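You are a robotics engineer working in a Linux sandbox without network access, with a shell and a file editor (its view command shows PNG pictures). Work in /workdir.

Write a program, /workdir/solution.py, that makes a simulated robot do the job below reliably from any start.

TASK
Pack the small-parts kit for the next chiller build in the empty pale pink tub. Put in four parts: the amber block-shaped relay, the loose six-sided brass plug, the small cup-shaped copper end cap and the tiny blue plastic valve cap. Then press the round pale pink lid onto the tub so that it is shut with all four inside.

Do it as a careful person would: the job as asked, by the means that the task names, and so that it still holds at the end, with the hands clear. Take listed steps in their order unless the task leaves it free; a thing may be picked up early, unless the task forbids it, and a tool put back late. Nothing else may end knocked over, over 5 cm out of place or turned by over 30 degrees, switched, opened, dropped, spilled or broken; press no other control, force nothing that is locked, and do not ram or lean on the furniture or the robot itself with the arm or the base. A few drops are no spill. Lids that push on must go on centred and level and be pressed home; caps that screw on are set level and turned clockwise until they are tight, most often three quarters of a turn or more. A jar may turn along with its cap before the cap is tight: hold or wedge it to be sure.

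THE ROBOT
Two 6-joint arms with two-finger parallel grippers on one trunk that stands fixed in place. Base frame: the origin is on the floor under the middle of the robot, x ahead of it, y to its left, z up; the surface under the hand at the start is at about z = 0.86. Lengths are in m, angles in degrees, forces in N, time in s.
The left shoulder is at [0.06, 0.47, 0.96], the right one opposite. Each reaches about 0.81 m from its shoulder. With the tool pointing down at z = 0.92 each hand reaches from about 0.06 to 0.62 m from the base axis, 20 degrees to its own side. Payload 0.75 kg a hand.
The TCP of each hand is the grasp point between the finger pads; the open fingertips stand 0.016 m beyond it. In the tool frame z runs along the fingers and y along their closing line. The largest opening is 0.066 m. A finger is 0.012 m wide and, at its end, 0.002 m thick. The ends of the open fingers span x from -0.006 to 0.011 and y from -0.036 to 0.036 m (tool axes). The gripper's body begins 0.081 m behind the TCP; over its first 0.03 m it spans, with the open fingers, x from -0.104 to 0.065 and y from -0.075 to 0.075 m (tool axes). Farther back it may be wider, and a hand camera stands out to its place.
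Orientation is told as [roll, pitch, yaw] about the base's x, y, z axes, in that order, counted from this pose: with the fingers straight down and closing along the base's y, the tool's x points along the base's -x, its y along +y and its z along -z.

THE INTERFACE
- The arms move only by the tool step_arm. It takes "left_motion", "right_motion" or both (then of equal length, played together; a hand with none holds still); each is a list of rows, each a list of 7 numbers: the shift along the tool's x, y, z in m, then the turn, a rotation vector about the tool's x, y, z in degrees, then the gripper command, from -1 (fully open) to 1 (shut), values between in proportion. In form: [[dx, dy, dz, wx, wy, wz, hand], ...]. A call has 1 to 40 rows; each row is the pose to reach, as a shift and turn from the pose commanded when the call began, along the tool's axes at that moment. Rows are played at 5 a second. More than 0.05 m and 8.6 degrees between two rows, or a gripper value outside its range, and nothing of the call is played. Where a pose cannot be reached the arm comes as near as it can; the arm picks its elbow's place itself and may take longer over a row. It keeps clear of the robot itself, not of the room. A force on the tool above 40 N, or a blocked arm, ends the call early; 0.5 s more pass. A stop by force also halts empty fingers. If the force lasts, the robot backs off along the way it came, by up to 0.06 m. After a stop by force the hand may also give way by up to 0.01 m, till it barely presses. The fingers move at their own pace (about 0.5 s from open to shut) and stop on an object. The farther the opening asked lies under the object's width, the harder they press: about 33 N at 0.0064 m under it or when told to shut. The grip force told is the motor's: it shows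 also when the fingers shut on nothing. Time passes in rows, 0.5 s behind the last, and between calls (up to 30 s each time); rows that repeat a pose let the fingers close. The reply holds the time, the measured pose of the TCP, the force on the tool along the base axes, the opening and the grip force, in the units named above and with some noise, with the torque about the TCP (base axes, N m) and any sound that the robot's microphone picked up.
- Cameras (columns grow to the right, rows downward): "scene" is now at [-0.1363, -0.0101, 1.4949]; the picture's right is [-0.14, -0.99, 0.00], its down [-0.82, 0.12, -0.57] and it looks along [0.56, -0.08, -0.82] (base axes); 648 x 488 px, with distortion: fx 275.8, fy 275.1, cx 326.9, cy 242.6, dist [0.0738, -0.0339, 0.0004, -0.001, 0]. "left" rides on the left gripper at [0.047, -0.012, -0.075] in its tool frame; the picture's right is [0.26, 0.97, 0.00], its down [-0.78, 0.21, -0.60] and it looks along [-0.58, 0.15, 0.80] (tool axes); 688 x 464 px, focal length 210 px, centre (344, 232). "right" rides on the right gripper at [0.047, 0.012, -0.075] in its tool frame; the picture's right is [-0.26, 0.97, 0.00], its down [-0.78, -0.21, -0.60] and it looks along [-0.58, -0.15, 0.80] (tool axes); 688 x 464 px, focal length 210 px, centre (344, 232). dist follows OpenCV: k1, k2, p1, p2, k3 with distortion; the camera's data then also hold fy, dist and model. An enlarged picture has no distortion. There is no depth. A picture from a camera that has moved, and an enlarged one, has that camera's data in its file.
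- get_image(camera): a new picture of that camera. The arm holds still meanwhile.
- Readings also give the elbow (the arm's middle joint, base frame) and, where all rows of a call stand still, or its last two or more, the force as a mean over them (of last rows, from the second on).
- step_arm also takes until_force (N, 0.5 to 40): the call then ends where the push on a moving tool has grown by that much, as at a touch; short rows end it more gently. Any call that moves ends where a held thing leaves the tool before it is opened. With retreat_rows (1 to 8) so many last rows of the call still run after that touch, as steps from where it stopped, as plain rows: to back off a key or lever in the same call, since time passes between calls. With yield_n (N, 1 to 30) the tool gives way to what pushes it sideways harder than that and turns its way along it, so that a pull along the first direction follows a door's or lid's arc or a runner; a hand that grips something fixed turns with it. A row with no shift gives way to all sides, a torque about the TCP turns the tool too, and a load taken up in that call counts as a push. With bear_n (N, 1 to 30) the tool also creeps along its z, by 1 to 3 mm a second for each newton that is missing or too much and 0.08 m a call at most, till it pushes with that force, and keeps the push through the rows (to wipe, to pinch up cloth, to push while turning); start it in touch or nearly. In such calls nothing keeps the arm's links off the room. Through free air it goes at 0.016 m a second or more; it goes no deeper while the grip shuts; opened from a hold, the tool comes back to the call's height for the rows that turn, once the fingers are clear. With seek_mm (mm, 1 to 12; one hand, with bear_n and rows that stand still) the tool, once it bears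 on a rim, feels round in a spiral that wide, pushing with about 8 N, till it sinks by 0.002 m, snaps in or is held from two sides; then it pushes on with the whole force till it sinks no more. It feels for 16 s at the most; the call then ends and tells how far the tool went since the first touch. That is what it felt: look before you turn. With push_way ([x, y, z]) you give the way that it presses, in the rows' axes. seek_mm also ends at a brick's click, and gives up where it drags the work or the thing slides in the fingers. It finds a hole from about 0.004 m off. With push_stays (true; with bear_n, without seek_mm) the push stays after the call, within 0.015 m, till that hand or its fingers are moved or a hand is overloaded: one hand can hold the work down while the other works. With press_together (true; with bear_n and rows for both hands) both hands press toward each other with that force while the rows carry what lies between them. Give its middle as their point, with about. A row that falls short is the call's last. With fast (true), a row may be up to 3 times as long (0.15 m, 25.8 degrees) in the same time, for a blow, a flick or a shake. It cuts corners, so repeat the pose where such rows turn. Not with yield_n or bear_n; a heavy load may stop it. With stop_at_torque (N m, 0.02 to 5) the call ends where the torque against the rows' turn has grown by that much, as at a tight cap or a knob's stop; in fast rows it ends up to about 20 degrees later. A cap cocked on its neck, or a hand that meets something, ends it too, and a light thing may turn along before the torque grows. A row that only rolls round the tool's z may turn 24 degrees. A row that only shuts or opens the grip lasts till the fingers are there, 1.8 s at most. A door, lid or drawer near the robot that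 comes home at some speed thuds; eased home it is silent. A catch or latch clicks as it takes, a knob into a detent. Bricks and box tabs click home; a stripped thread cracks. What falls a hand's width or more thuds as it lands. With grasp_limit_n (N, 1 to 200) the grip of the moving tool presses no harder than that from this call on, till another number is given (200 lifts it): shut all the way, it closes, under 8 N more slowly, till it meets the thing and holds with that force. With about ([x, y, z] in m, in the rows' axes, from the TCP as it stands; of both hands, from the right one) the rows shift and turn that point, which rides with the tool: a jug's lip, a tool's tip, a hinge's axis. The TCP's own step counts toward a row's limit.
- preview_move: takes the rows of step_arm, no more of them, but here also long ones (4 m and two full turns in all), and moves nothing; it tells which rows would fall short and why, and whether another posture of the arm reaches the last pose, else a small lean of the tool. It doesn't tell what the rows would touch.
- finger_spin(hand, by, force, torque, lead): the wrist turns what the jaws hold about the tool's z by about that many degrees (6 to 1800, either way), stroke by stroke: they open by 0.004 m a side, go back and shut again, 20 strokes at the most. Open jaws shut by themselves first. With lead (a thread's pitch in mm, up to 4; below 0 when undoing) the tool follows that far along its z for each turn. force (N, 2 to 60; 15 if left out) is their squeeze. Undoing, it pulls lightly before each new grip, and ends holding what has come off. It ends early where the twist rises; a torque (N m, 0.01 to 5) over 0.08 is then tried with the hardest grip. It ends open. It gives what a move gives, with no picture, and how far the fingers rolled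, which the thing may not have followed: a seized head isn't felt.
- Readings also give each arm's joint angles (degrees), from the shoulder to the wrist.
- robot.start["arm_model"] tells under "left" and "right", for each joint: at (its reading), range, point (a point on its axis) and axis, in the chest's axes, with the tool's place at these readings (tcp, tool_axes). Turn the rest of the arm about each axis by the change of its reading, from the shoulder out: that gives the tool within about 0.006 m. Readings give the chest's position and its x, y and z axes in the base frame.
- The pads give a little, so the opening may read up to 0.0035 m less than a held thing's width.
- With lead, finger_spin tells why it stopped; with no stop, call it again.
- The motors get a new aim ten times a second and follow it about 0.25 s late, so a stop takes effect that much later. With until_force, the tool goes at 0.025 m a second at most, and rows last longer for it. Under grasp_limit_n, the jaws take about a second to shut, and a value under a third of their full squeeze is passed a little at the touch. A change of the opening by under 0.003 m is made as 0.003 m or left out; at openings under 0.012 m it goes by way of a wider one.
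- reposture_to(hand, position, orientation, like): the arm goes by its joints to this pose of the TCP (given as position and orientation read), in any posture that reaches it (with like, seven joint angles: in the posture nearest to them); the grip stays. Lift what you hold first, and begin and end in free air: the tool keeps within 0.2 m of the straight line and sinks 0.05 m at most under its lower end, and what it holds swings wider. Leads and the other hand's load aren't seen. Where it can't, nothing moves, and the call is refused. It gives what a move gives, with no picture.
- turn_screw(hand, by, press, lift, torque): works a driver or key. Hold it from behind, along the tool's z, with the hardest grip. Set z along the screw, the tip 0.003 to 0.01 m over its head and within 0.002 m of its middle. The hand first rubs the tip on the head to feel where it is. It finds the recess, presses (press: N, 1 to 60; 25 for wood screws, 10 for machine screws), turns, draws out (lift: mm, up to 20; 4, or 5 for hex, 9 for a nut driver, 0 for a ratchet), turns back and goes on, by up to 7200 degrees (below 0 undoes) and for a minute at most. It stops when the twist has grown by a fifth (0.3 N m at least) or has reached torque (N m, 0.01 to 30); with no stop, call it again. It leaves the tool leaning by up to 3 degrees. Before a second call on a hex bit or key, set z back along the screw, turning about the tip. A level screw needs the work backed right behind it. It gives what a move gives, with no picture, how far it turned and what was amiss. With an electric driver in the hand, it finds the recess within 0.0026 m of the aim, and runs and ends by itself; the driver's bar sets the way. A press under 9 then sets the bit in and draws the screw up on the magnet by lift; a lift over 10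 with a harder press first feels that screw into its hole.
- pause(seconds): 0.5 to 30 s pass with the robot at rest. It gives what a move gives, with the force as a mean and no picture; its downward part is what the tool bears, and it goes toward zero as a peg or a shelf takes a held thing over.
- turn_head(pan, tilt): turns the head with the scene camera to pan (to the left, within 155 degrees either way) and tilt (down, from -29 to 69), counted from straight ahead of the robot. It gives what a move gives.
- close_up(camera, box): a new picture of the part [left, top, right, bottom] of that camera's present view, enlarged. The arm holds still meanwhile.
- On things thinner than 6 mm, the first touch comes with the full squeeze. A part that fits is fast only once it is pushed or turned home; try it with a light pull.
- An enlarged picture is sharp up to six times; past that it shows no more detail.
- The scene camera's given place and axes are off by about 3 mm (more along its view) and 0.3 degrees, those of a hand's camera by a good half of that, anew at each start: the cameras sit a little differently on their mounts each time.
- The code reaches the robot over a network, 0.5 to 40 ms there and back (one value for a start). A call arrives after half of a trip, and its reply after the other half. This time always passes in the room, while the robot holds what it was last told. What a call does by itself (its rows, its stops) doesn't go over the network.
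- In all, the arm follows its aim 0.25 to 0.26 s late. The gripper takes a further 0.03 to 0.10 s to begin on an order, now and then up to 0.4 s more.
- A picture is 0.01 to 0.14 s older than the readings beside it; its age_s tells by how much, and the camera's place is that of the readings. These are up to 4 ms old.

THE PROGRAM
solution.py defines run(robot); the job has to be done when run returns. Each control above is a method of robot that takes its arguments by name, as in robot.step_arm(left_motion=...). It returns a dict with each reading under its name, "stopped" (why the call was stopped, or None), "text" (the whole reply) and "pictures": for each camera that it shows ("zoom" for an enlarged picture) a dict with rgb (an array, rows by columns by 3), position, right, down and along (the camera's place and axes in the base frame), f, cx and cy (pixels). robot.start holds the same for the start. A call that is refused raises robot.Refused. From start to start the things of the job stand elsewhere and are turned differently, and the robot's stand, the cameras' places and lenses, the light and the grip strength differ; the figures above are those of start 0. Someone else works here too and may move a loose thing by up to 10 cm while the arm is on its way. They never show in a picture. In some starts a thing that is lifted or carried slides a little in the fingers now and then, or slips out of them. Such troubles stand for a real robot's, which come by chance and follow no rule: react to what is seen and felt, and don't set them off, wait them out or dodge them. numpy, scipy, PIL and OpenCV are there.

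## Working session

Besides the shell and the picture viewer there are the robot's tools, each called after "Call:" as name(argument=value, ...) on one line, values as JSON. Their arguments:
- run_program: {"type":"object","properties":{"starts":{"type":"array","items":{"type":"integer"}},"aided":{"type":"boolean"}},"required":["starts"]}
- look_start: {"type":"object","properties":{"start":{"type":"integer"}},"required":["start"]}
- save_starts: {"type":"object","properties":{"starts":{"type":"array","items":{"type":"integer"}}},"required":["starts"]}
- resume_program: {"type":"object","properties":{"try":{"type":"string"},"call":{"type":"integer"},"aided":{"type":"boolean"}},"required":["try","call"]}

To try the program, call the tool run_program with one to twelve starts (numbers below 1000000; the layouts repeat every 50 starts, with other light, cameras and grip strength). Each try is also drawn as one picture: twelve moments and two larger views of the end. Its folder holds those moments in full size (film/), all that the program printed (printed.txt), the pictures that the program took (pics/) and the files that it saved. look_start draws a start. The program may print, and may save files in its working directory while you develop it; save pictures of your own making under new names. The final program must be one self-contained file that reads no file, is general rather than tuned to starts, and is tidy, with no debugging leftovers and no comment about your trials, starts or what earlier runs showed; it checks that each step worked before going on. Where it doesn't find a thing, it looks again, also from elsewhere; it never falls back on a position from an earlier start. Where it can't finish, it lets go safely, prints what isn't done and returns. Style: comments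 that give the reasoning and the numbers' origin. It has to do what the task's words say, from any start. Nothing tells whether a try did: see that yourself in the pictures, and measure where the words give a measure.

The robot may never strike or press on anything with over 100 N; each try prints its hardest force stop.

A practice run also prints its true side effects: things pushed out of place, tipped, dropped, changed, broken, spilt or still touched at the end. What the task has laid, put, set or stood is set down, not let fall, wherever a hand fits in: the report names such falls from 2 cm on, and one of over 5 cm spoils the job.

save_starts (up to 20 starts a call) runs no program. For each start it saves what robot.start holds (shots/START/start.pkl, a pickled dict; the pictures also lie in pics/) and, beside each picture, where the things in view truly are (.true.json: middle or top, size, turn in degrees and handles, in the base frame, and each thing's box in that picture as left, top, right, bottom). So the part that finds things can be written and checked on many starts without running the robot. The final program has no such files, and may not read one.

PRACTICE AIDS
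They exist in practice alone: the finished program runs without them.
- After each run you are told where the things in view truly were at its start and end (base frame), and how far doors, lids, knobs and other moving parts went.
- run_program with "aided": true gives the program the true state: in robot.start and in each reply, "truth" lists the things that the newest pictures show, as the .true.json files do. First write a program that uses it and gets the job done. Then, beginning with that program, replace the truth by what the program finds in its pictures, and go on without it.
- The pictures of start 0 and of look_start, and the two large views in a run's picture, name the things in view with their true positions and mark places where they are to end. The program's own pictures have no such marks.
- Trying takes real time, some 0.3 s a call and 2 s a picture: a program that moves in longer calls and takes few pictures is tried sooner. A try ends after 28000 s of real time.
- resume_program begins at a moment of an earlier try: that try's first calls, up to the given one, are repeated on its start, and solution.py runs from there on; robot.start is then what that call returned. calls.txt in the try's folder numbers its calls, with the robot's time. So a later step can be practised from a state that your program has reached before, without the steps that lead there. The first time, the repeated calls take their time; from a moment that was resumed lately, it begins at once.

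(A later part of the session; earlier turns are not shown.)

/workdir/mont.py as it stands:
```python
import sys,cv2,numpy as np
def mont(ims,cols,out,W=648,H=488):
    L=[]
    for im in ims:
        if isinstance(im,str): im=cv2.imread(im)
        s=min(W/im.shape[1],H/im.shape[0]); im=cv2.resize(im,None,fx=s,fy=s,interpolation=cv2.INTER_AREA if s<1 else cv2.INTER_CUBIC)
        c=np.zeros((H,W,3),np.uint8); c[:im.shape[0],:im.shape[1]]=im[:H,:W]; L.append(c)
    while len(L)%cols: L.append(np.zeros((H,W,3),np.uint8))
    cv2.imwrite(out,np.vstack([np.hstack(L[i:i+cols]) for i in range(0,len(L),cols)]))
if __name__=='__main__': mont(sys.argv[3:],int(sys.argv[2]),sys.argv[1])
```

```bash
cd /workdir; cat src/d_job.py; cat src/z_dev.py
```

```text
TILES = [np.array([x, y, BENCH]) for x in (0.28, 0.43, 0.58) for y in (-0.23, 0.0, 0.23)]
GRIP, SQUEEZE = 14, 11
Hold = namedtuple("Hold", "arm part grip")


class Job:
    def __init__(self, robot):
        self.robot, self.rig = robot, Rig(robot)
        self.tub, self.lid, self.shut_tub, *self.parts = things_of_the_job()
        self.packed, self.areas = [], {}
        self.holding = None
        self.lid_on = self.lid_fast = False
        self.scene = self.bench = self.plan = None

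    # ---- looking

    def view(self, point, half=0.17):
        (u, v), w = self.scene.pixels(point), half / self.scene.pixel_size(point)
        box = [int(u - w), int(v - 0.75 * w), int(u + w), int(v + 0.75 * w)]
        return Picture(self.robot.close_up(camera="scene", box=box)["pictures"]["zoom"])

    def sight(self, arm):
        picture = Picture(self.robot.get_image(camera=arm.side)["pictures"][arm.side])
        mount = Pose(arm.read.local(picture.eye.p), arm.read.R.T @ picture.eye.R)

        def eye(error):
            tool = arm.corrected(arm.read, error)
            return Pose(tool.place(mount.p), tool.R @ mount.R)

        error = self.bench.place(picture, eye, arm.error)
        dev("sight", arm, error, self.bench)
        if error is not None:
            arm.error = error
        picture.eye = eye(arm.error)
        return picture

    def find(self, picture, thing, within=None):
        behind = self.tub.points if self.tub.pose and thing not in (self.tub, self.shut_tub) else None
        if within is None:
            return picture.find(thing, thing.rests, behind=behind)
        if behind is not None and np.linalg.norm(thing.middle - picture.eye.p) < np.linalg.norm(
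                self.tub.middle - picture.eye.p):
            behind = None
        return picture.find(thing, [thing.rest], thing.middle, within, behind=behind)

    def search(self, things, pictures):
        for thing in things:
            best = max((self.find(picture, thing) for picture in pictures), key=lambda sighting: sighting.score)
            dev("seen" if best.score > thing.sure else "weak", thing, best)
            if best.score > thing.sure:
                thing.pose, thing.rest = best.pose, best.rest
        return [thing for thing in things if thing.pose is None]

    def search_by_hand(self, missing):
        for arm, (x, y) in product(self.rig.arms, ((0.5, 0.05), (0.3, 0.0), (0.5, 0.25))):
            if missing:
                point = np.array([x, y * arm.sign, TRAVEL + 0.02])
                self.park(arm)
                self.travel(arm, Pose(point, leaning(arm.heading(point), 0)))
                missing = self.search(missing, [self.sight(arm)])
        return missing

    def survey(self):
        self.park()
        self.rig.note(self.robot.turn_head(pan=0, tilt=48))
        self.scene = Picture(self.robot.get_image(camera="scene")["pictures"]["scene"])
        tiles, things = [self.view(point) for point in TILES], [self.tub, self.lid, *self.parts]
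        missing = self.search(things, tiles)
        self.bench = BenchMap(tiles)
        self.plan = Planner(self.rig.arms, self.bench, self.tub, self.lid, self.parts)
        for arm, (x, y) in product(self.rig.arms, ((0.32, 0.27), (0.38, 0.2))):
            if not arm.error.any():
                point = np.array([x, y * arm.sign, TRAVEL])
                self.rig.move({arm: Pose(point, leaning(arm.heading(point), -15))})
                missing = self.search(missing, [self.sight(arm)])
        self.search_by_hand(missing)
        self.bench.leave_out([thing for thing in things if thing.pose])

    def review(self):
        self.park()
        whole = self.view(np.array([0.42, 0.0, BENCH]), 0.36)
        held = [self.holding.part] if self.holding else []
        things = [thing for thing in (self.tub, self.lid, *self.parts) if thing not in self.packed + held]
        for thing in things:
            if thing.pose and self.find(whole, thing, 0.012).score < 0.3 and not (
                    thing is not self.tub and self.tub.pose and whole.hides(self.tub, thing)):
                thing.pose = None
        missing = [thing for thing in things if thing.pose is None]
        if missing:
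            dev("missing", missing)
            missing = self.search_by_hand(self.search(missing, [self.view(point) for point in TILES]))
        if self.tub in missing or self.lid in missing:
            raise Mishap(f"the {missing[0].name} is nowhere to be seen")
        if missing:
            self.look_for_strays(missing)
        self.packed = self.search(self.packed, [whole])
        self.park()

    def look_for_strays(self, missing):
        arm = min(self.rig.arms, key=lambda arm: apart(self.tub.middle, arm.shoulder))
        self.park(arm)
        self.travel(arm, Pose(self.tub.middle, leaning(arm.heading(self.tub.middle) + 120, -20)))
        before = self.areas
        self.look_inside(arm)
        for part in missing:
            if self.areas[part.colour] < before.get(part.colour, 0) + 1e-4:
                self.areas = before
                raise Mishap(f"the {part.name} is nowhere to be seen")
            self.packed.append(part)

    def look_inside(self, arm):
        picture = self.sight(arm)
        floor = np.array([at(spot, 0) for spot in grid((-0.044, 0.044), (-0.044, 0.044), 0.002)])
        floor = floor[np.linalg.norm(floor, axis=1) < 0.045]
        u, v = picture.pixel_index(at(self.tub.middle, FLOOR + 0.02) + floor)
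        filled = {part.colour: floor[picture.masks[part.colour][v, u] > 0] for part in self.parts}
        self.areas = {colour: len(spots) * 0.002 ** 2 for colour, spots in filled.items()}
        self.plan.filled = np.vstack([*filled.values(), filled["yellow"]])
        dev("colours", {k: round(v * 1e6) for k, v in self.areas.items()})

    def spot(self, arm, thing):
        picture = self.sight(arm)
        if thing is not self.tub:
            tub = self.find(picture, self.tub, 0.12)
            if tub.score > 0.5 and apart(tub.pose.p, self.tub.middle) > 0.025:
                self.tub.pose = tub.pose
                raise Mishap("the tub has been moved")
        sighting = self.find(picture, thing, 0.02)
        if sighting.score < 0.3:
            dev("weak", thing, sighting)
            sighting = self.find(self.view(thing.middle), thing, 0.02)
        dev("seen", thing, sighting)
        before, thing.pose = thing.middle, sighting.pose if sighting.score > 0.3 else None
        if thing.pose is None:
            raise Mishap(f"the {thing.name} is not where it was")
        return at(thing.middle - before, 0)

    # ---- moving

    def rise(self, arms):
        low = {arm: hover(arm, arm.pose) for arm in arms if arm.pose.p[2] < TRAVEL - 0.015}
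        if low:
            self.rig.move(low)

    def travel(self, arm, pose):
        self.rise([arm])
        self.rig.move({arm: hover(arm, pose)}, 0.04)

    def park(self, *but):
        goals = {arm: Pose([0.3, 0.5 * arm.sign, 1.08], leaning(-30 * arm.sign, 0))
                 for arm in self.rig.arms if arm not in but}
        goals = {arm: goal for arm, goal in goals.items() if np.linalg.norm(goal.p - arm.pose.p) > 0.03}
        if goals:
            self.rise(goals)
            self.rig.move(goals, 0.045, learn=False)

    def look_over(self, arm, thing, goal, back=NEAR):
        self.travel(arm, goal.backed(back))
        return goal.shifted(self.spot(arm, thing))

    def close_in(self, arm, thing, goal, back=NEAR):
        if apart(arm.pose.p, hover(arm, goal.backed(back)).p) > 0.01 or arm.swing(goal) > 10:
            self.travel(arm, goal.backed(back))
        self.rig.move({arm: goal.backed(back)}, 0.02)
        goal = goal.shifted(self.spot(arm, thing))
        self.rig.settle({arm: goal.backed(back)})
        self.rig.move({arm: goal}, 0.01, learn=False)
        dev("arrived", arm, goal)
        if np.linalg.norm(goal.p - arm.pose.p) > 0.008:
            raise Mishap(f"the hand is held up at the {thing.name}")
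        return goal

    # ---- the tub

    def move_tub(self, ready):
        arm, pinch, spot, lift = self.plan.shift_of_tub(ready)
        dev("move_tub", arm, pinch, spot, lift)
        arm.opening = 0.04
        pinch = self.close_in(arm, self.tub, self.look_over(arm, self.tub, pinch))
        self.rig.jaws(arm, 0.0, grasp_limit_n=15)
        dev("shut", arm, self.tub)
        if not 0.0005 < arm.width < 0.008:
            raise Mishap("the fingers have missed the tub's wall")
        there = pinch.shifted(spot - self.tub.pose.p)
        self.rig.move({arm: pinch.shifted(lift * UP)}, 0.012, learn=False)
        self.rig.move({arm: there.shifted(lift * UP)}, 0.02, learn=False)
        self.rig.move({arm: there.shifted(-0.002 * UP)}, 0.008, learn=False)
        self.tub.pose = level(spot, BENCH)
        self.rig.jaws(arm, 0.03)
        self.rig.move({arm: there.backed(NEAR)}, 0.02)

    # ---- the parts

    def take(self, arm, part):
        grip, arm.opening = self.plan.grip(arm, part)
        self.look_over(arm, part, grip)
        grip, opening = self.plan.grip(arm, part)
        if grip is None:
            raise Mishap(f"there is no room to take the {part.name}")
        arm.opening = opening
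        grip = self.close_in(arm, part, grip)
        self.rig.settle({arm: grip}, 0.002, 0.01)
        self.rig.jaws(arm, 0.0, grasp_limit_n=GRIP)
        dev("shut", arm, part)
        if arm.width < 0.012:
            raise Mishap(f"the fingers have missed the {part.name}")
        self.holding = Hold(arm, part, arm.pose)
        self.rig.move({arm: grip.backed(NEAR)}, 0.015, learn=False)

    def lower(self, arm, goal, left):
        for pose in map(goal.backed, np.linspace(left, 0, 2 + int(left / 0.009))[1:]):
            self.rig.move({arm: pose}, 0.005, learn=False)
            dev("arrived", arm, pose)
            if arm.pose.p[2] - pose.p[2] > 0.003:
                break

    def set_down(self):
        arm, part, grip = self.holding
        there = self.plan.stopover(arm, part, grip)
        dev("set_down", arm, there)
        self.travel(arm, there.backed(NEAR))
        self.rig.move({arm: there.backed(NEAR)}, 0.02)
        self.sight(arm)
        self.rig.move({arm: there.backed(0.008)}, 0.01, learn=False)
        self.lower(arm, there.shifted(-0.002 * UP), 0.008)
        self.rig.jaws(arm, arm.width + 0.02)
        part.pose = Pose(at(there.place(grip.local(part.pose.p)), part.pose.p[2]), there.R @ grip.R.T @ part.pose.R)
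        self.holding = None
        self.rig.move({arm: there.backed(NEAR)}, 0.02)

    def put_in(self):
        arm, part, grip = self.holding
        opening = arm.width + 0.005
        inside, back = self.plan.way_in(arm, part, grip, opening)
        if inside is None:
            return self.set_down()
        dev("way_in", self.plan)
        inside = self.look_over(arm, self.tub, inside, back)
        left = max(FLOOR + 0.046 - inside.place(grip.local(part.points))[:, 2].min(), 0)
        inside = self.close_in(arm, self.tub, inside.backed(left), back - left).backed(-left)
        self.lower(arm, inside, left)
        self.rig.jaws(arm, opening)
        self.holding, part.pose = None, None
        self.packed.append(part)
        dev("released", self, part)
        self.rig.move({arm: arm.pose.backed(0.022)}, 0.01, learn=False)
        self.rig.jaws(arm, opening + 0.01)
        self.rig.move({arm: inside.backed(back)}, 0.015, learn=False)
        self.rig.jaws(arm, JAW)
        self.look_inside(arm)

    def pack(self):
        if not self.holding:
            arm, part = self.plan.next_part()

            def ready(margin):
                return self.plan.serves(arm, margin) and self.plan.grip(arm, part)[0]

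            if not ready(0):
                return self.move_tub(ready)
            self.take(arm, part)
        arm, part, grip = self.holding
        if part.big and (tilt_of(grip) > 15 or arm.width > 0.029) and apart(part.middle, arm.shoulder) > 0.54:
            self.set_down()
        else:
            self.put_in()

    # ---- the lid

    def touch_bench(self, goals):
        self.rig.move({arm: pose.shifted(0.008 * UP) for arm, pose in goals.items()}, 0.015, learn=False)
        self.rig.move({arm: pose.shifted(-0.011 * UP) for arm, pose in goals.items()}, 0.005, learn=False)
        for arm, pose in goals.items():
            high = arm.pose.p[2] - (pose.p[2] - 0.002)
            dev("touch", arm.side, round(high * 1000, 1))
            if abs(high) > 0.007:
                raise Mishap("the fingertips have not met the bench beside the lid")
            arm.error[2] -= 1000 * high

    def push_lid(self, arm, first, way):
        dev("push", arm.side, _tl(first), way * 1000)
        arm.opening = LID_OPENING
        first = self.look_over(arm, self.lid, first.shifted(0.012 * UP))
        first = self.close_in(arm, self.lid, first).shifted(-0.012 * UP)
        self.touch_bench({arm: first})
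        self.rig.move({arm: first}, 0.005, learn=False)
        self.rig.move({arm: first.shifted(way)}, 0.012, learn=False)
        ahead = compass(bearing(way))
        self.lid.pose = self.lid.pose.shifted(way - 0.02 * ahead)
        self.rig.move({arm: first.shifted(way - 0.015 * ahead + 0.015 * UP)}, 0.015, learn=False)

    def lid_in_hands(self):
        left, right = (arm.pose.p for arm in self.rig.arms)
        return (left + right) / 2 - (TIP_DROP + 0.002) * UP, np.linalg.norm(left - right) / 2

    def lid_is_held(self):
        return self.rig.left.force.any() and abs(self.lid_in_hands()[1] - LID_REACH) < 0.007

    def carry(self, point, step=0.008, R=np.eye(3)):
        if not self.lid_is_held():
            raise Mishap("the lid is not between the hands")
        self.rig.move(clasp(self.rig.arms, Pose(point, R), self.lid_in_hands()[1]), step, learn=False, relax=False)
        dev("carry", point * 1000, "miss", (self.lid_in_hands()[0] - point) * 1000, (self.rig.left.pose.p - self.rig.right.pose.p) * 1000)

    def hands_beside(self, lid):
        for arm in self.rig.arms:
            arm.opening = LID_OPENING
        goals = clasp(self.rig.arms, lid, LID_REACH + 0.04)
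        self.rig.move({arm: hover(arm, pose) for arm, pose in goals.items()}, 0.04)

    def squeeze(self, lid):
        self.rig.move(clasp(self.rig.arms, lid, LID_REACH - 0.002), 0.005, learn=False)
        for arm in self.rig.arms:
            arm.force = np.array([0.0, -SQUEEZE * arm.sign, 0.0])
        self.rig.move({arm: arm.pose for arm in self.rig.arms}, learn=False)
        self.carry(at(self.lid_in_hands()[0], CARRY))

    def let_go(self):
        for arm in self.rig.arms:
            arm.force = np.zeros(3)
        self.rig.move({arm: arm.pose.shifted([0, 0.025 * arm.sign, 0]) for arm in self.rig.arms}, 0.008, learn=False)

    def lay_down(self, spot):
        self.carry(at(self.lid_in_hands()[0], CARRY))
        self.carry(at(spot, CARRY))
        self.carry(at(spot, BENCH - 0.003))
        self.let_go()
        self.lid.pose = level(spot, BENCH)

    def tub_below(self):
        under = self.lid_in_hands()[0]
        picture = self.view(at(self.tub.middle, BENCH + 0.06), 0.2)
        sighting = picture.find(self.tub, [self.tub.rest], self.tub.middle, 0.13,
                                behind=level(under, under[2]).place(self.lid.shape))
        dev("seen", self.tub, sighting)
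        if sighting.score < 0.25:
            raise Mishap("the tub is not to be seen under the lid")
        return sighting.pose

    def seat_lid(self):
        for way in map(compass, (0, 180, 90, 270)):
            for _ in range(4):
                self.tub.pose = self.tub_below()
                if not self.plan.both_reach(self.tub.middle, 0.0):
                    raise Mishap("the tub is out of reach of both hands")
                if apart(self.tub.middle, self.lid_in_hands()[0]) < 0.004:
                    break
                self.carry(at(self.tub.middle, CARRY))
            else:
                raise Mishap("the tub does not stay under the lid")
            rim, tipped = at(self.tub.middle, RIM), spin(8 * np.cross(way, UP))
            self.carry(rim - 0.007 * way + 0.014 * UP, 0.005, tipped)
            self.carry(rim - 0.007 * way + 0.002 * UP, 0.003, tipped)
            self.carry(rim + 0.004 * way + 0.002 * UP, 0.003, tipped)
            self.carry(rim + 0.004 * way - 0.004 * UP, 0.002)
            self.carry(rim + 0.003 * way - 0.010 * UP, 0.003)
            if self.snapped() or self.lid_in_hands()[0][2] < RIM - 0.004:
                self.tub.pose = self.shut_tub.pose = level(self.lid_in_hands()[0], BENCH)
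                self.lid_on = True
                return self.let_go()
            self.carry(at(self.lid_in_hands()[0], CARRY), 0.005)
        raise Mishap("the lid does not drop over the rim")

    def put_lid_on(self):
        plan = self.plan

        def ready(margin):
            return plan.both_reach(self.tub.middle, 2 * margin) and (
                plan.can_clasp(self.lid.middle, 0.0) or plan.push_of_lid())

        if not ready(0.005):
            return self.move_tub(ready)
        if not plan.can_clasp(self.lid.middle, 0.0):
            return self.push_lid(*plan.push_of_lid())
        self.hands_beside(self.lid.pose)
        self.spot(self.rig.left, self.lid)
        self.rig.move(clasp(self.rig.arms, self.lid.pose.shifted(0.06 * UP), LID_REACH + 0.03), 0.02)
        for arm in self.rig.arms:
            self.spot(arm, self.lid)
        self.touch_bench(clasp(self.rig.arms, self.lid.pose, LID_REACH + 0.02))
        self.squeeze(self.lid.pose)
        self.seat_lid()

    def snapped(self):
        self.lid_fast |= "snap" in self.rig.heard
        return self.lid_fast

    def find_shut_tub(self):
        sighting = self.find(self.view(self.shut_tub.middle, 0.2), self.shut_tub, 0.13)
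        dev("seen", self.shut_tub, sighting)
        if sighting.score < 0.3:
            raise Mishap("the lid is not on the tub")
        self.tub.pose = self.shut_tub.pose = sighting.pose

    def press_lid(self):
        rig = self.rig
        self.find_shut_tub()
        for arm in rig.arms:
            arm.opening = 0.04
        top = at(self.tub.middle, SEAT + LID_HEIGHT + TIP_DROP)
        tips = {arm: Pose(top + [0, 0.042 * arm.sign, 0], leaning(-90 * arm.sign, 40)) for arm in rig.arms}
        self.rise(rig.arms)
        rig.move({arm: pose.shifted([0, 0.015 * arm.sign, 0.04]) for arm, pose in tips.items()})
        self.find_shut_tub()
        if apart(top, self.tub.middle) > 0.006:
            raise Mishap("the tub has been moved")
        rig.move({arm: pose.shifted(0.012 * UP) for arm, pose in tips.items()}, 0.01)
        rig.move({arm: pose.shifted(-0.004 * UP) for arm, pose in tips.items()}, 0.004, learn=False)
        for force in (7, 12, 17, 22, 26):
            if not self.snapped():
                for arm in rig.arms:
                    arm.force = -force * UP
                rig.move({arm: arm.pose for arm in rig.arms}, learn=False, relax=False)
                dev("press", force, [_tl(a.pose) for a in rig.arms], rig.reply["left_wrist_force"], rig.reply["right_wrist_force"])
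        for arm in rig.arms:
            arm.force = np.zeros(3)
        rig.move({arm: pose.shifted([0, 0.015 * arm.sign, 0.04]) for arm, pose in tips.items()}, 0.01, learn=False)

    def pull_lid(self):
        self.park()
        self.find_shut_tub()
        lid = level(self.tub.middle, SEAT + 0.003)
        self.hands_beside(lid)
        self.rig.move(clasp(self.rig.arms, lid, LID_REACH + 0.02), 0.015)
        self.squeeze(lid)
        self.lid_fast = apart(self.tub_below().p, self.tub.middle) > 0.01
        if self.lid_fast:
            self.carry(lid.p - 0.003 * UP, 0.004)
            self.let_go()
        else:
            self.lid_on = False
            self.lay_down(self.lid.middle)

    # ---- the whole

    def step(self):
        if not self.lid_on:
            self.review()
            if len(self.packed) < len(self.parts):
                self.pack()
            else:
                self.rig.heard = ""
                self.put_lid_on()
        elif not self.snapped():
            self.press_lid()
            if not self.snapped():
                self.pull_lid()
        else:
            self.park()
            self.find_shut_tub()
            return True

    def recover(self):
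        if self.lid_is_held():
            self.lay_down(self.lid.middle)
        for arm in self.rig.arms:
            arm.force = np.zeros(3)
            if self.holding and arm is self.holding.arm and arm.width < 0.012:
                self.holding.part.pose, self.holding = None, None
            if arm.opening == 0 and not self.holding:
                self.rig.jaws(arm, 0.03)
            if arm.pose.p[2] < TRAVEL - 0.015:
                inside = self.tub.pose and apart(arm.pose.p, self.tub.middle) < 0.04
                back = RIM + 0.05 - arm.pose.p[2] if inside else NEAR
                self.rig.move({arm: arm.within_reach(arm.pose.backed(back))}, 0.015, learn=False)

    def work(self):
        self.survey()
        for _ in range(30):
            try:
                if self.step():
                    return print("The four parts are in the tub and its lid is shut.")
            except Mishap as mishap:
                print("Trying again:", mishap)
                self.plan.troubles += 1
                if self.plan.troubles > 5:
                    return
                self.recover()


def run(robot):
    Job(robot).work()

# ---- development harness
import pickle,time
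np.set_printoptions(precision=1,suppress=True,linewidth=200)
LOG=[]; TAG=['']; SPY=[]
TN={'shut tub':'flux tub','tub':'flux tub','lid':'flux tub lid','relay':'amber relay','brass plug':'brass plug','copper end cap':'copper end cap','blue valve cap':'blue service cap'}
def _tl(p):
    h=bearing(p.R[:,1])-90; return '%s h%.0f t%.0f'%(p.p*1000,(h+180)%360-180,tilt_of(p))
def _tr(th):
    t=SPY[0].truth.get(TN.get(th.name)); return '' if not t else ' | true %s tilt %s yaw %s'%(np.array(t['centre'])*1000,t['tilt'],t['yaw'])
def dev(k,*a):
    o=a
    if k=='weak' and a[1].score<.25 and a[0].pose is None: return
    if k=='sight':
        d=getattr(a[2],'dev',None); a[2].dev=None; o=(a[0].side,'FAILED' if a[1] is None else a[1],'' if d is None else '%d/%d'%(d[2],d[1]))
    elif k in('seen','weak','inside'):
        s=a[1]; o=(a[0].name,'%.2f'%s.score)+(() if s.pose is None else ((s.pose.place(a[0].shape).min(0)+s.pose.place(a[0].shape).max(0))*500,'' if a[0].round else 'yaw %.0f'%bearing(s.pose.R[:,0]),'' if s.rest==(0,0) else s.rest))+(_tr(a[0]),)
    elif k=='missing': o=[t.name for t in a[0]]
    elif k=='arrived': o=(a[0].side,_tl(a[1]),'miss',(a[0].pose.p-a[1].p)*1000)
    elif k=='move_tub': o=(a[0].side,_tl(a[1]),'to',a[2]*1000,'%.3f'%a[3])
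    elif k=='set_down': o=(a[0].side,_tl(a[1]))
    elif k=='shut': o=(a[0].side,a[1].name,'width',a[0].width)
    elif k=='way_in': o=(a[0].dev[:3],np.array(a[0].dev[3:])*1000)
    elif k=='released': o=(a[1].name,)
    print('%3d %5.0fs %-8s'%(SPY[0].n,SPY[0].clock,k),*o)
class Spy:
    def __init__(s,r): s.r=r; s.start=r.start; s.Refused=r.Refused; s.n=0; s.clock=0; LOG.append(('start','',{},r.start)); s.truth={}; s.upd(r.start); SPY.append(s)
    def upd(s,o):
        s.clock=o.get('clock',s.clock)
        for t in o.get('truth',[]) or []:
            if 'centre' in t: s.truth[t['name']]=t
    def __getattr__(s,k):
        f=getattr(s.r,k)
        def g(**kw):
            o=f(**kw); s.n+=1; s.upd(o)
            c=dict(o); c['pictures']={n:{**p,'rgb':cv2.imencode('.jpg',p['rgb'],[1,97,cv2.IMWRITE_JPEG_SAMPLING_FACTOR,cv2.IMWRITE_JPEG_SAMPLING_FACTOR_444])[1]} for n,p in o['pictures'].items()}
            LOG.append((k,TAG[0],kw,c))
            if o['stopped']: print('   [call %d %s stopped: %s]'%(s.n,k,o['stopped']))
            if o.get('heard'): print('   [call %d heard %s]'%(s.n,o['heard']))
            return o
        return g
_run=run
def run(robot):
    try: _run(Spy(robot))
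    finally: pickle.dump(LOG,open('log.pkl','wb')); print('cpu %.0f'%time.process_time())
```

```bash
cd /workdir; cat runs/017_start0/printed.txt; cat dev.py sheet.py; ls runs/017_start1 runs/017_start1/film
```

```text
 14     6s seen     tub 0.91 [530.6 -36.9 907. ]    | true [537. -40. 907.] tilt 0 yaw -88.0
 14     6s seen     lid 0.92 [ 463.9 -245.   866. ]    | true [ 470. -250.  866.] tilt 0 yaw -90.0
 14     6s weak     relay 0.59 [ 655.  -102.1  884.2] yaw 53   | true [ 662. -106.  882.] tilt 0 yaw -127.0
 14     6s seen     brass plug 0.93 [414.4  23.8 871. ]    | true [419.  21. 871.] tilt 0 yaw 164.0
 14     6s seen     copper end cap 1.00 [427.6 163.  871.5]    | true [432. 161. 871.] tilt 0 yaw -153.0
 14     6s seen     blue valve cap 0.94 [ 297.9 -157.   870. ]    | true [ 302. -161.  870.] tilt 0 yaw 145.0
 16    12s sight    left [ 0.2  0.1 -1.4  1.6  0.5 -0.9] 31/33
 18    16s sight    right [-1.2  2.4  1.3 -3.5  0.6 -0.2] 75/83
 18    16s seen     relay 0.86 [ 657.6 -101.2  884.2] yaw 56   | true [ 662. -106.  882.] tilt 0 yaw -127.0
 20    18s move_tub right [496.8  -0.1 950. ] h43 t30 to [340. -60. 860.] 0.012
 22    23s sight    right [-8.4  4.8 -4.  -3.2  0.5  0. ] 84/98
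 22    23s seen     tub 0.65 [530.8 -36.5 907. ]    | true [537. -40. 907.] tilt 0 yaw -88.0
 25    27s sight    right [-8.5  5.  -3.8 -3.1  0.5 -0. ] 87/104
 25    27s seen     tub 0.59 [530.9 -36.6 907. ]    | true [537. -40. 907.] tilt 0 yaw -88.0
 30    34s arrived  right [497.    0.2 950. ] h43 t30 miss [-0.6 -0.5 -1.3]
 31    37s shut     right tub width 0.0024
 41    56s sight    right [-8.7  6.9 -6.4 -2.1  1.  -0.5] 13/17
 41    56s seen     relay 0.90 [ 655.3 -102.8  884.2] yaw 55   | true [ 662. -106.  882.] tilt 0 yaw -127.0
 44    61s sight    right [-12.1  10.   -4.4  -2.9   0.4  -0.1] 26/28
 44    61s seen     relay 0.82 [ 655.3 -100.7  884.2] yaw 55   | true [ 662. -106.  882.] tilt 0 yaw -127.0
 47    66s arrived  right [ 651.6 -103.3  902.8] h35 t40 miss [-1.3 -0.4  0.6]
 48    68s shut     right relay width 0.0273
 49    70s set_down right [ 438.3 -125.2  904.2] h64 t40
 53    76s sight    right [-11.2   8.5  -5.8  -3.3   1.1   0.1] 49/55
 55    80s arrived  right [ 438.3 -125.2  902.2] h64 t40 miss [4.3 1.6 6. ]
 62    94s sight    right [-2.9  5.4 -3.7 -3.   0.9 -0.1] 65/72
 62    94s seen     relay 0.71 [ 444.7 -120.6  884.2] yaw 70   | true [ 450. -124.  882.] tilt 0 yaw -111.0
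 65    98s sight    right [-2.   6.3 -1.6 -2.9  1.1 -0.1] 62/73
 65    98s seen     relay 0.62 [ 445.5 -120.1  884.2] yaw 70   | true [ 450. -124.  882.] tilt 0 yaw -111.0
 69   105s arrived  right [ 441.6 -130.6  902.9] h-110 t-10 miss [ 0.6 -0.2  0.1]
 70   108s shut     right relay width 0.0273
   [call 71 step_arm stopped: stopped in row 6 (right hand): the held thing left the tool; the commanded pose is now the measured one]
Trying again: stopped in row 6 (right hand): the held thing left the tool; the commanded pose is now the measured one
 77   121s missing  relay
 86   121s seen     relay 0.63 [ 457.3 -159.8  884.2] yaw 71   | true [ 471. -167.  874.] tilt 90 yaw -110.0
 88   127s sight    right [-4.3  4.5 -0.3 -3.5  0.8 -0.3] 66/76
 88   127s seen     relay 0.50 [ 467.1 -165.3  884.2] yaw 159   | true [ 471. -167.  874.] tilt 90 yaw -110.0
 91   135s sight    right [-2.2  3.6 -0.  -3.5  0.6 -0.1] 39/41
 91   135s seen     relay 0.54 [ 470.5 -164.5  884.2] yaw 160   | true [ 471. -167.  874.] tilt 90 yaw -110.0
 94   140s arrived  right [ 461.6 -161.1  903.5] h159 t0 miss [ 1.8  1.3 -0.1]
 97   145s shut     right relay width 0.0333
 98   146s way_in   (np.float64(-15.0), -10, 0.003) [ 21.7   0.  -18.8   4.8]
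102   159s sight    right [-2.4  4.4 -3.  -3.2  0.9 -0.1] 73/78
102   159s seen     tub 0.69 [345.6 -57.1 907. ]    | true [349. -60. 907.] tilt 0 yaw -86.0
105   162s sight    right [-2.6  4.7 -2.6 -3.2  1.1  0. ] 74/86
105   162s seen     tub 0.67 [345.8 -56.8 907. ]    | true [349. -60. 907.] tilt 0 yaw -86.0
108   167s arrived  right [342.  -55.8 948.9] h-15 t-10 miss [-0.8 -0.9  1.1]
109   169s arrived  right [340.6 -55.4 940.9] h-15 t-10 miss [-0.5  0.1 -1.4]
110   170s arrived  right [339.3 -55.  932.9] h-15 t-10 miss [-1.7  0.5  1.4]
111   172s arrived  right [337.9 -54.7 925. ] h-15 t-10 miss [-2.  -0.2 -1.9]
112   174s released relay
117   180s sight    right [-2.5  4.7 -2.7 -3.2  1.  -0. ] 80/90
117   180s colours  {'yellow': 280, 'orange': 336, 'blue': 0}
120   185s move_tub right [386.9 -85.2 950. ] h55 t10 to [320.   0. 860.] 0.012
122   190s sight    right [-3.5  3.1 -2.2 -3.2  0.9 -0.2] 61/66
122   190s seen     tub 0.59 [345.2 -58.3 907. ]    | true [349. -62. 907.] tilt 0 yaw -86.0
125   194s sight    right [-4.3  2.7 -1.8 -3.1  0.7 -0.2] 70/74
125   194s seen     tub 0.52 [344.8 -58.5 907. ]    | true [349. -62. 907.] tilt 0 yaw -86.0
130   201s arrived  right [385.9 -86.9 950. ] h55 t10 miss [-0.7 -0.3  1.4]
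131   204s shut     right tub width 0.0037
141   222s sight    left [-5.2 -0.  -6.5  1.8 -0.2 -1.1] 123/128
141   222s seen     brass plug 0.91 [414.2  24.  871. ]    | true [419.  21. 871.] tilt 0 yaw 164.0
144   226s sight    left [-6.1  0.6 -6.3  1.8 -0.1 -1.2] 49/61
144   226s seen     brass plug 0.92 [414.3  23.8 871. ]    | true [419.  21. 871.] tilt 0 yaw 164.0
149   235s arrived  left [418.1  29.9 885.4] h59 t-30 miss [-0.5 -0.2  3.4]
152   241s shut     left brass plug width 0.0169
153   242s way_in   (np.float64(45.0), -20, 0.0) [  9.4  54.9 -17.  -16.5]
156   246s sight    left [-2.9  0.6 -5.2  1.4 -0.2 -1.2] 70/84
156   246s seen     tub 0.56 [322.   1. 907.]    | true [326.  -2. 907.] tilt 0 yaw -89.0
159   250s sight    left [-2.   1.4 -4.8  1.1  0.  -1.2] 70/77
159   250s seen     tub 0.53 [322.9   1.2 907. ]    | true [326.  -2. 907.] tilt 0 yaw -89.0
161   254s arrived  left [318.2  -3.5 935.8] h45 t-20 miss [-0.3  0.5  3.3]
162   256s arrived  left [316.5  -5.2 928.9] h45 t-20 miss [-1.5  0.3 -0.2]
163   257s arrived  left [314.7  -7.  922. ] h45 t-20 miss [-1.5 -0.2  0.7]
164   259s arrived  left [312.9  -8.8 915.1] h45 t-20 miss [0.3 0.3 4.4]
165   261s released brass plug
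170   268s sight    left [-2.6  1.  -5.   1.3 -0.1 -1.2] 101/105
170   268s colours  {'yellow': 752, 'orange': 248, 'blue': 0}
173   273s weak     brass plug 0.36 [ 635.8 -179.3  872.9]  (90, 0)  | true [311. -15. 903.] tilt 0 yaw 147.0
175   281s sight    left [-3.   0.5 -2.8  1.3 -0.4 -0.8] 106/133
175   281s seen     copper end cap 1.00 [427.7 162.8 871.5]    | true [432. 161. 871.] tilt 0 yaw -153.0
178   286s sight    left [-4.7 -0.4 -1.8  1.2 -0.5 -0.7] 83/89
178   286s seen     copper end cap 1.00 [427.6 163.  871.5]    | true [432. 161. 871.] tilt 0 yaw -153.0
180   289s arrived  left [422.  164.1 882.5] h168 t-20 miss [0.6 0.2 0.3]
181   292s shut     left copper end cap width 0.0223
182   294s way_in   (np.float64(-195.0), -15, 0.0) [18.7 24.1 17.  -3.4]
185   298s sight    left [-3.3  0.4 -1.5  1.4 -0.3 -1. ] 98/98
185   298s seen     tub 0.60 [322.4   0.7 907. ]    | true [326.  -2. 907.] tilt 0 yaw -89.0
188   301s sight    left [-2.8  0.3 -1.1  1.2 -0.2 -0.9] 104/108
188   301s seen     tub 0.64 [322.6   0.7 907. ]    | true [326.  -2. 907.] tilt 0 yaw -89.0
191   307s arrived  left [328.3  -0.8 932.1] h165 t-15 miss [-2.4  1.1  1.3]
192   308s arrived  left [330.   -1.3 925.5] h165 t-15 miss [-1.   0.4  1.2]
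193   310s arrived  left [331.7  -1.7 918.9] h165 t-15 miss [-1.2  0.3  5.7]
194   312s released copper end cap
199   318s sight    left [-3.   0.4 -1.1  1.2 -0.3 -0.9] 92/97
199   318s colours  {'yellow': 708, 'orange': 692, 'blue': 0}
202   326s weak     brass plug 0.37 [ 636.4 -179.3  872.9]  (90, 0)  | true [313. -17. 903.] tilt 0 yaw 149.0
202   326s weak     copper end cap 0.25 [ 727.7 -431.8  871.8]  (90, 0)  | true [357. -12. 875.] tilt 90 yaw -105.0
204   331s sight    right [-2.1  2.8 -3.3 -3.3  1.  -0.1] 54/63
204   331s seen     blue valve cap 0.99 [ 298.1 -157.2  870. ]    | true [ 302. -161.  870.] tilt 0 yaw 145.0
207   336s sight    right [-2.8  3.3 -1.9 -3.8  1.1  0.2] 72/86
207   336s seen     blue valve cap 0.97 [ 298.  -156.7  870. ]    | true [ 302. -161.  870.] tilt 0 yaw 145.0
212   344s arrived  right [ 303.8 -156.7  881.5] h-0 t-20 miss [1.  0.2 2. ]
214   347s shut     right blue valve cap width 0.0208
215   349s way_in   (np.float64(-45.00000000000001), -15, 0.0) [ 13.5  85.5 -13.9  12.5]
218   354s sight    right [-3.1  5.4 -4.7 -3.4  0.9 -0. ] 80/82
218   354s seen     tub 0.53 [322.3  -0.6 907. ]    | true [327.  -3. 907.] tilt 0 yaw -89.0
221   357s sight    right [-3.1  5.5 -3.7 -3.4  1.1  0. ] 84/89
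221   357s seen     tub 0.57 [322.4  -0.2 907. ]    | true [327.  -3. 907.] tilt 0 yaw -89.0
226   365s arrived  right [318.4   3.7 933.2] h-45 t-15 miss [0.6 0.3 3.7]
227   367s arrived  right [317.    5.2 925.4] h-45 t-15 miss [ 1.3 -0.2  8.1]
228   368s released blue valve cap
233   375s sight    right [-2.9  4.8 -3.9 -3.3  1.   0. ] 85/93
233   375s colours  {'yellow': 716, 'orange': 692, 'blue': 304}
236   381s weak     brass plug 0.35 [614.3 352.2 870. ]  (180, 0)  | true [312. -16. 903.] tilt 0 yaw 149.0
236   381s weak     copper end cap 0.26 [ 728.6 -433.8  871.8]  (90, 0)  | true [357. -12. 875.] tilt 90 yaw -105.0
236   381s push     right [ 469.2 -322.8  881. ] h-86 t10 [-15.3 224.9   0. ]
238   387s sight    right [-2.4 10.  -0.2 -4.2  1.1 -0.3] 59/86
238   387s seen     lid 0.42 [ 464.1 -244.6  866. ]    | true [ 470. -250.  866.] tilt 0 yaw -90.0
241   391s sight    right [-1.5  9.3  1.3 -3.8  1.1 -0.3] 24/44
241   391s seen     lid 0.34 [ 464.6 -243.4  866. ]    | true [ 470. -250.  866.] tilt 0 yaw -90.0
243   395s arrived  right [ 469.8 -321.2  893. ] h-86 t10 miss [-0.2 -0.9  0.6]
245   398s touch    right -1.0
251   412s weak     brass plug 0.35 [ 636.5 -179.3  872.9]  (90, 0)  | true [312. -16. 903.] tilt 0 yaw 149.0
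253   416s sight    left [-4.9 -0.9 -4.4  1.4  0.  -1.3] 40/41
253   416s seen     lid 0.98 [452.  -45.4 866. ]    | true [457. -49. 866.] tilt 0 yaw -101.0
255   419s sight    left [-6.4 -0.7 -4.7  1.3  0.  -1.1] 27/31
255   419s seen     lid 0.75 [451.6 -45.5 866. ]    | true [457. -49. 866.] tilt 0 yaw -101.0
256   419s sight    right [-8.8  4.  -5.8 -3.2  1.  -0.1] 66/69
256   419s seen     lid 0.50 [451.  -44.4 866. ]    | true [457. -49. 866.] tilt 0 yaw -101.0
258   425s touch    left 2.5
258   425s touch    right 0.6
Trying again: the lid is not between the hands
265   437s missing  tub lid
274   437s seen     tub 0.53 [321.7 -22.4 907. ]    | true [325. -26. 907.] tilt 0 yaw -98.0
274   437s seen     lid 0.56 [446.4 -29.8 866. ]    | true [452. -33. 866.] tilt 0 yaw -101.0
274   437s weak     brass plug 0.38 [ 635.9 -179.3  872.9]  (90, 0)  | true [309. -36. 903.] tilt 0 yaw 140.0
276   442s sight    left [-4.6 -1.7 -4.3  1.5 -0.  -1.2] 62/63
276   442s seen     lid 0.97 [447.5 -29.8 866. ]    | true [452. -33. 866.] tilt 0 yaw -101.0
278   445s sight    left [-5.9 -1.  -3.5  1.2 -0.1 -1. ] 54/58
278   445s seen     lid 0.75 [447.6 -29.9 866. ]    | true [452. -33. 866.] tilt 0 yaw -101.0
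279   445s sight    right [-7.6  2.7 -7.1 -3.3  1.1  0. ] 45/47
279   445s seen     lid 0.74 [446.6 -28.8 866. ]    | true [452. -33. 866.] tilt 0 yaw -101.0
281   450s touch    left -1.5
281   450s touch    right -0.7
284   457s carry    [449.  -31.8 972. ] miss [ 0.8 -2.  -3.6] [ -0.3 114.3  16.8]
285   457s seen     tub 0.98 [321.4 -22.6 907. ]    | true [325. -26. 907.] tilt 0 yaw -98.0
286   461s carry    [321.4 -22.6 972. ] miss [-1.4  1.3 -4.2] [  0.7 114.4  -0.5]
287   461s seen     tub 0.43 [321.2 -22.3 907. ]    | true [325. -26. 907.] tilt 0 yaw -98.0
288   464s carry    [314.2 -22.3 968. ] miss [-3.5  1.2 -5.2] [  0.5 115.5   1.2]
289   466s carry    [314.2 -22.3 956. ] miss [-4.3  0.4 -0.1] [  0.4 115.6   0.9]
290   468s carry    [325.2 -22.3 956. ] miss [-2.8 -1.6  0.4] [  0.9 115.9   0.7]
291   472s carry    [325.2 -22.3 950. ] miss [ 0.5 -2.1  1.6] [  1.3 114.2   3.2]
292   474s carry    [324.2 -22.3 944. ] miss [ 0.3 -0.8  2.8] [  0.8 114.3  -2. ]
294   476s seen     shut tub 0.96 [326.  -21.7 909.2]    | true [330. -24. 907.] tilt 0 yaw -98.0
297   479s seen     shut tub 0.80 [326.1 -21.6 909.2]    | true [330. -24. 907.] tilt 0 yaw -98.0
300   484s press    7 ['[326.9  19.3 977.4] h-90 t40', '[326.8 -63.1 978.1] h90 t40'] [-1.7, 1.0, 3.0] [7.6, 7.4, 8.0]
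301   485s press    12 ['[326.8  19.3 976.8] h-90 t40', '[326.6 -63.2 977.6] h90 t40'] [3.4, -4.5, 8.6] [6.5, 8.9, 11.3]
   [call 302 heard snap]
302   486s press    17 ['[326.5  19.8 975.6] h-90 t40', '[325.8 -63.3 976.6] h90 t40'] [4.5, -6.1, 12.6] [7.2, 8.0, 15.9]
305   492s seen     shut tub 0.93 [325.4 -21.7 909.2]    | true [330. -25. 907.] tilt 0 yaw -99.0
The four parts are in the tub and its lid is shut.
cpu 40
import pickle,cv2,numpy as np,glob,os
from mont import mont
def load(run):
    L=pickle.load(open(f'/workdir/runs/{run}/log.pkl','rb'))
    for k,t,kw,r in L:
        for p in r['pictures'].values():
            if p['rgb'].ndim<3: p['rgb']=cv2.imdecode(p['rgb'],1)
    return L
def pics(L,tag):
    out=[];T={};last=None
    for k,t,kw,r in L:
        if 'left_position' in r: last=r
        for x in r.get('truth',[]) or []:
            if 'centre' in x: T[x['name']]=x
        if t.startswith(tag) and k in('close_up','get_image'):
            for n,p in r['pictures'].items(): out.append(dict(p,name=kw['camera'],truth=dict(T),last=last,tag=t))
    return out
RUNS=[os.path.basename(r) for r in sorted(glob.glob('/workdir/runs/00[89]_*'))]
def lastrun(): return sorted(os.listdir('/workdir/runs'),key=lambda r:os.path.getmtime('/workdir/runs/'+r))[-1]
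import sys
from dev import *
run=sys.argv[1] if sys.argv[1]!='-' else lastrun()
L=load(run); ims=[]
for i,(k,t,kw,r) in enumerate(L):
    if k in('close_up','get_image'):
        for n,p in r['pictures'].items():
            im=p['rgb'][...,::-1].copy(); cv2.putText(im,f"{i} {kw['camera']} {t}",(5,25),0,.9,(0,255,255),2); ims.append((i,im))
a=int(sys.argv[2]) if len(sys.argv)>2 else 0; b=int(sys.argv[3]) if len(sys.argv)>3 else 9999
ims=[im for i,im in ims if a<=i<=b]; cols=int(sys.argv[4]) if len(sys.argv)>4 else 4
W=1600//cols; mont(ims,cols,'v/a.png',W,int(W*.72))
print(len(ims))
runs/017_start1:
calls.txt
film
film.png
log.pkl
pics
printed.txt
solution.py

runs/017_start1/film:
00_0s.png
01_13s.png
02_30s.png
03_50s.png
04_69s.png
05_91s.png
06_120s.png
07_149s.png
08_179s.png
09_215s.png
10_255s.png
11_286s.png
```

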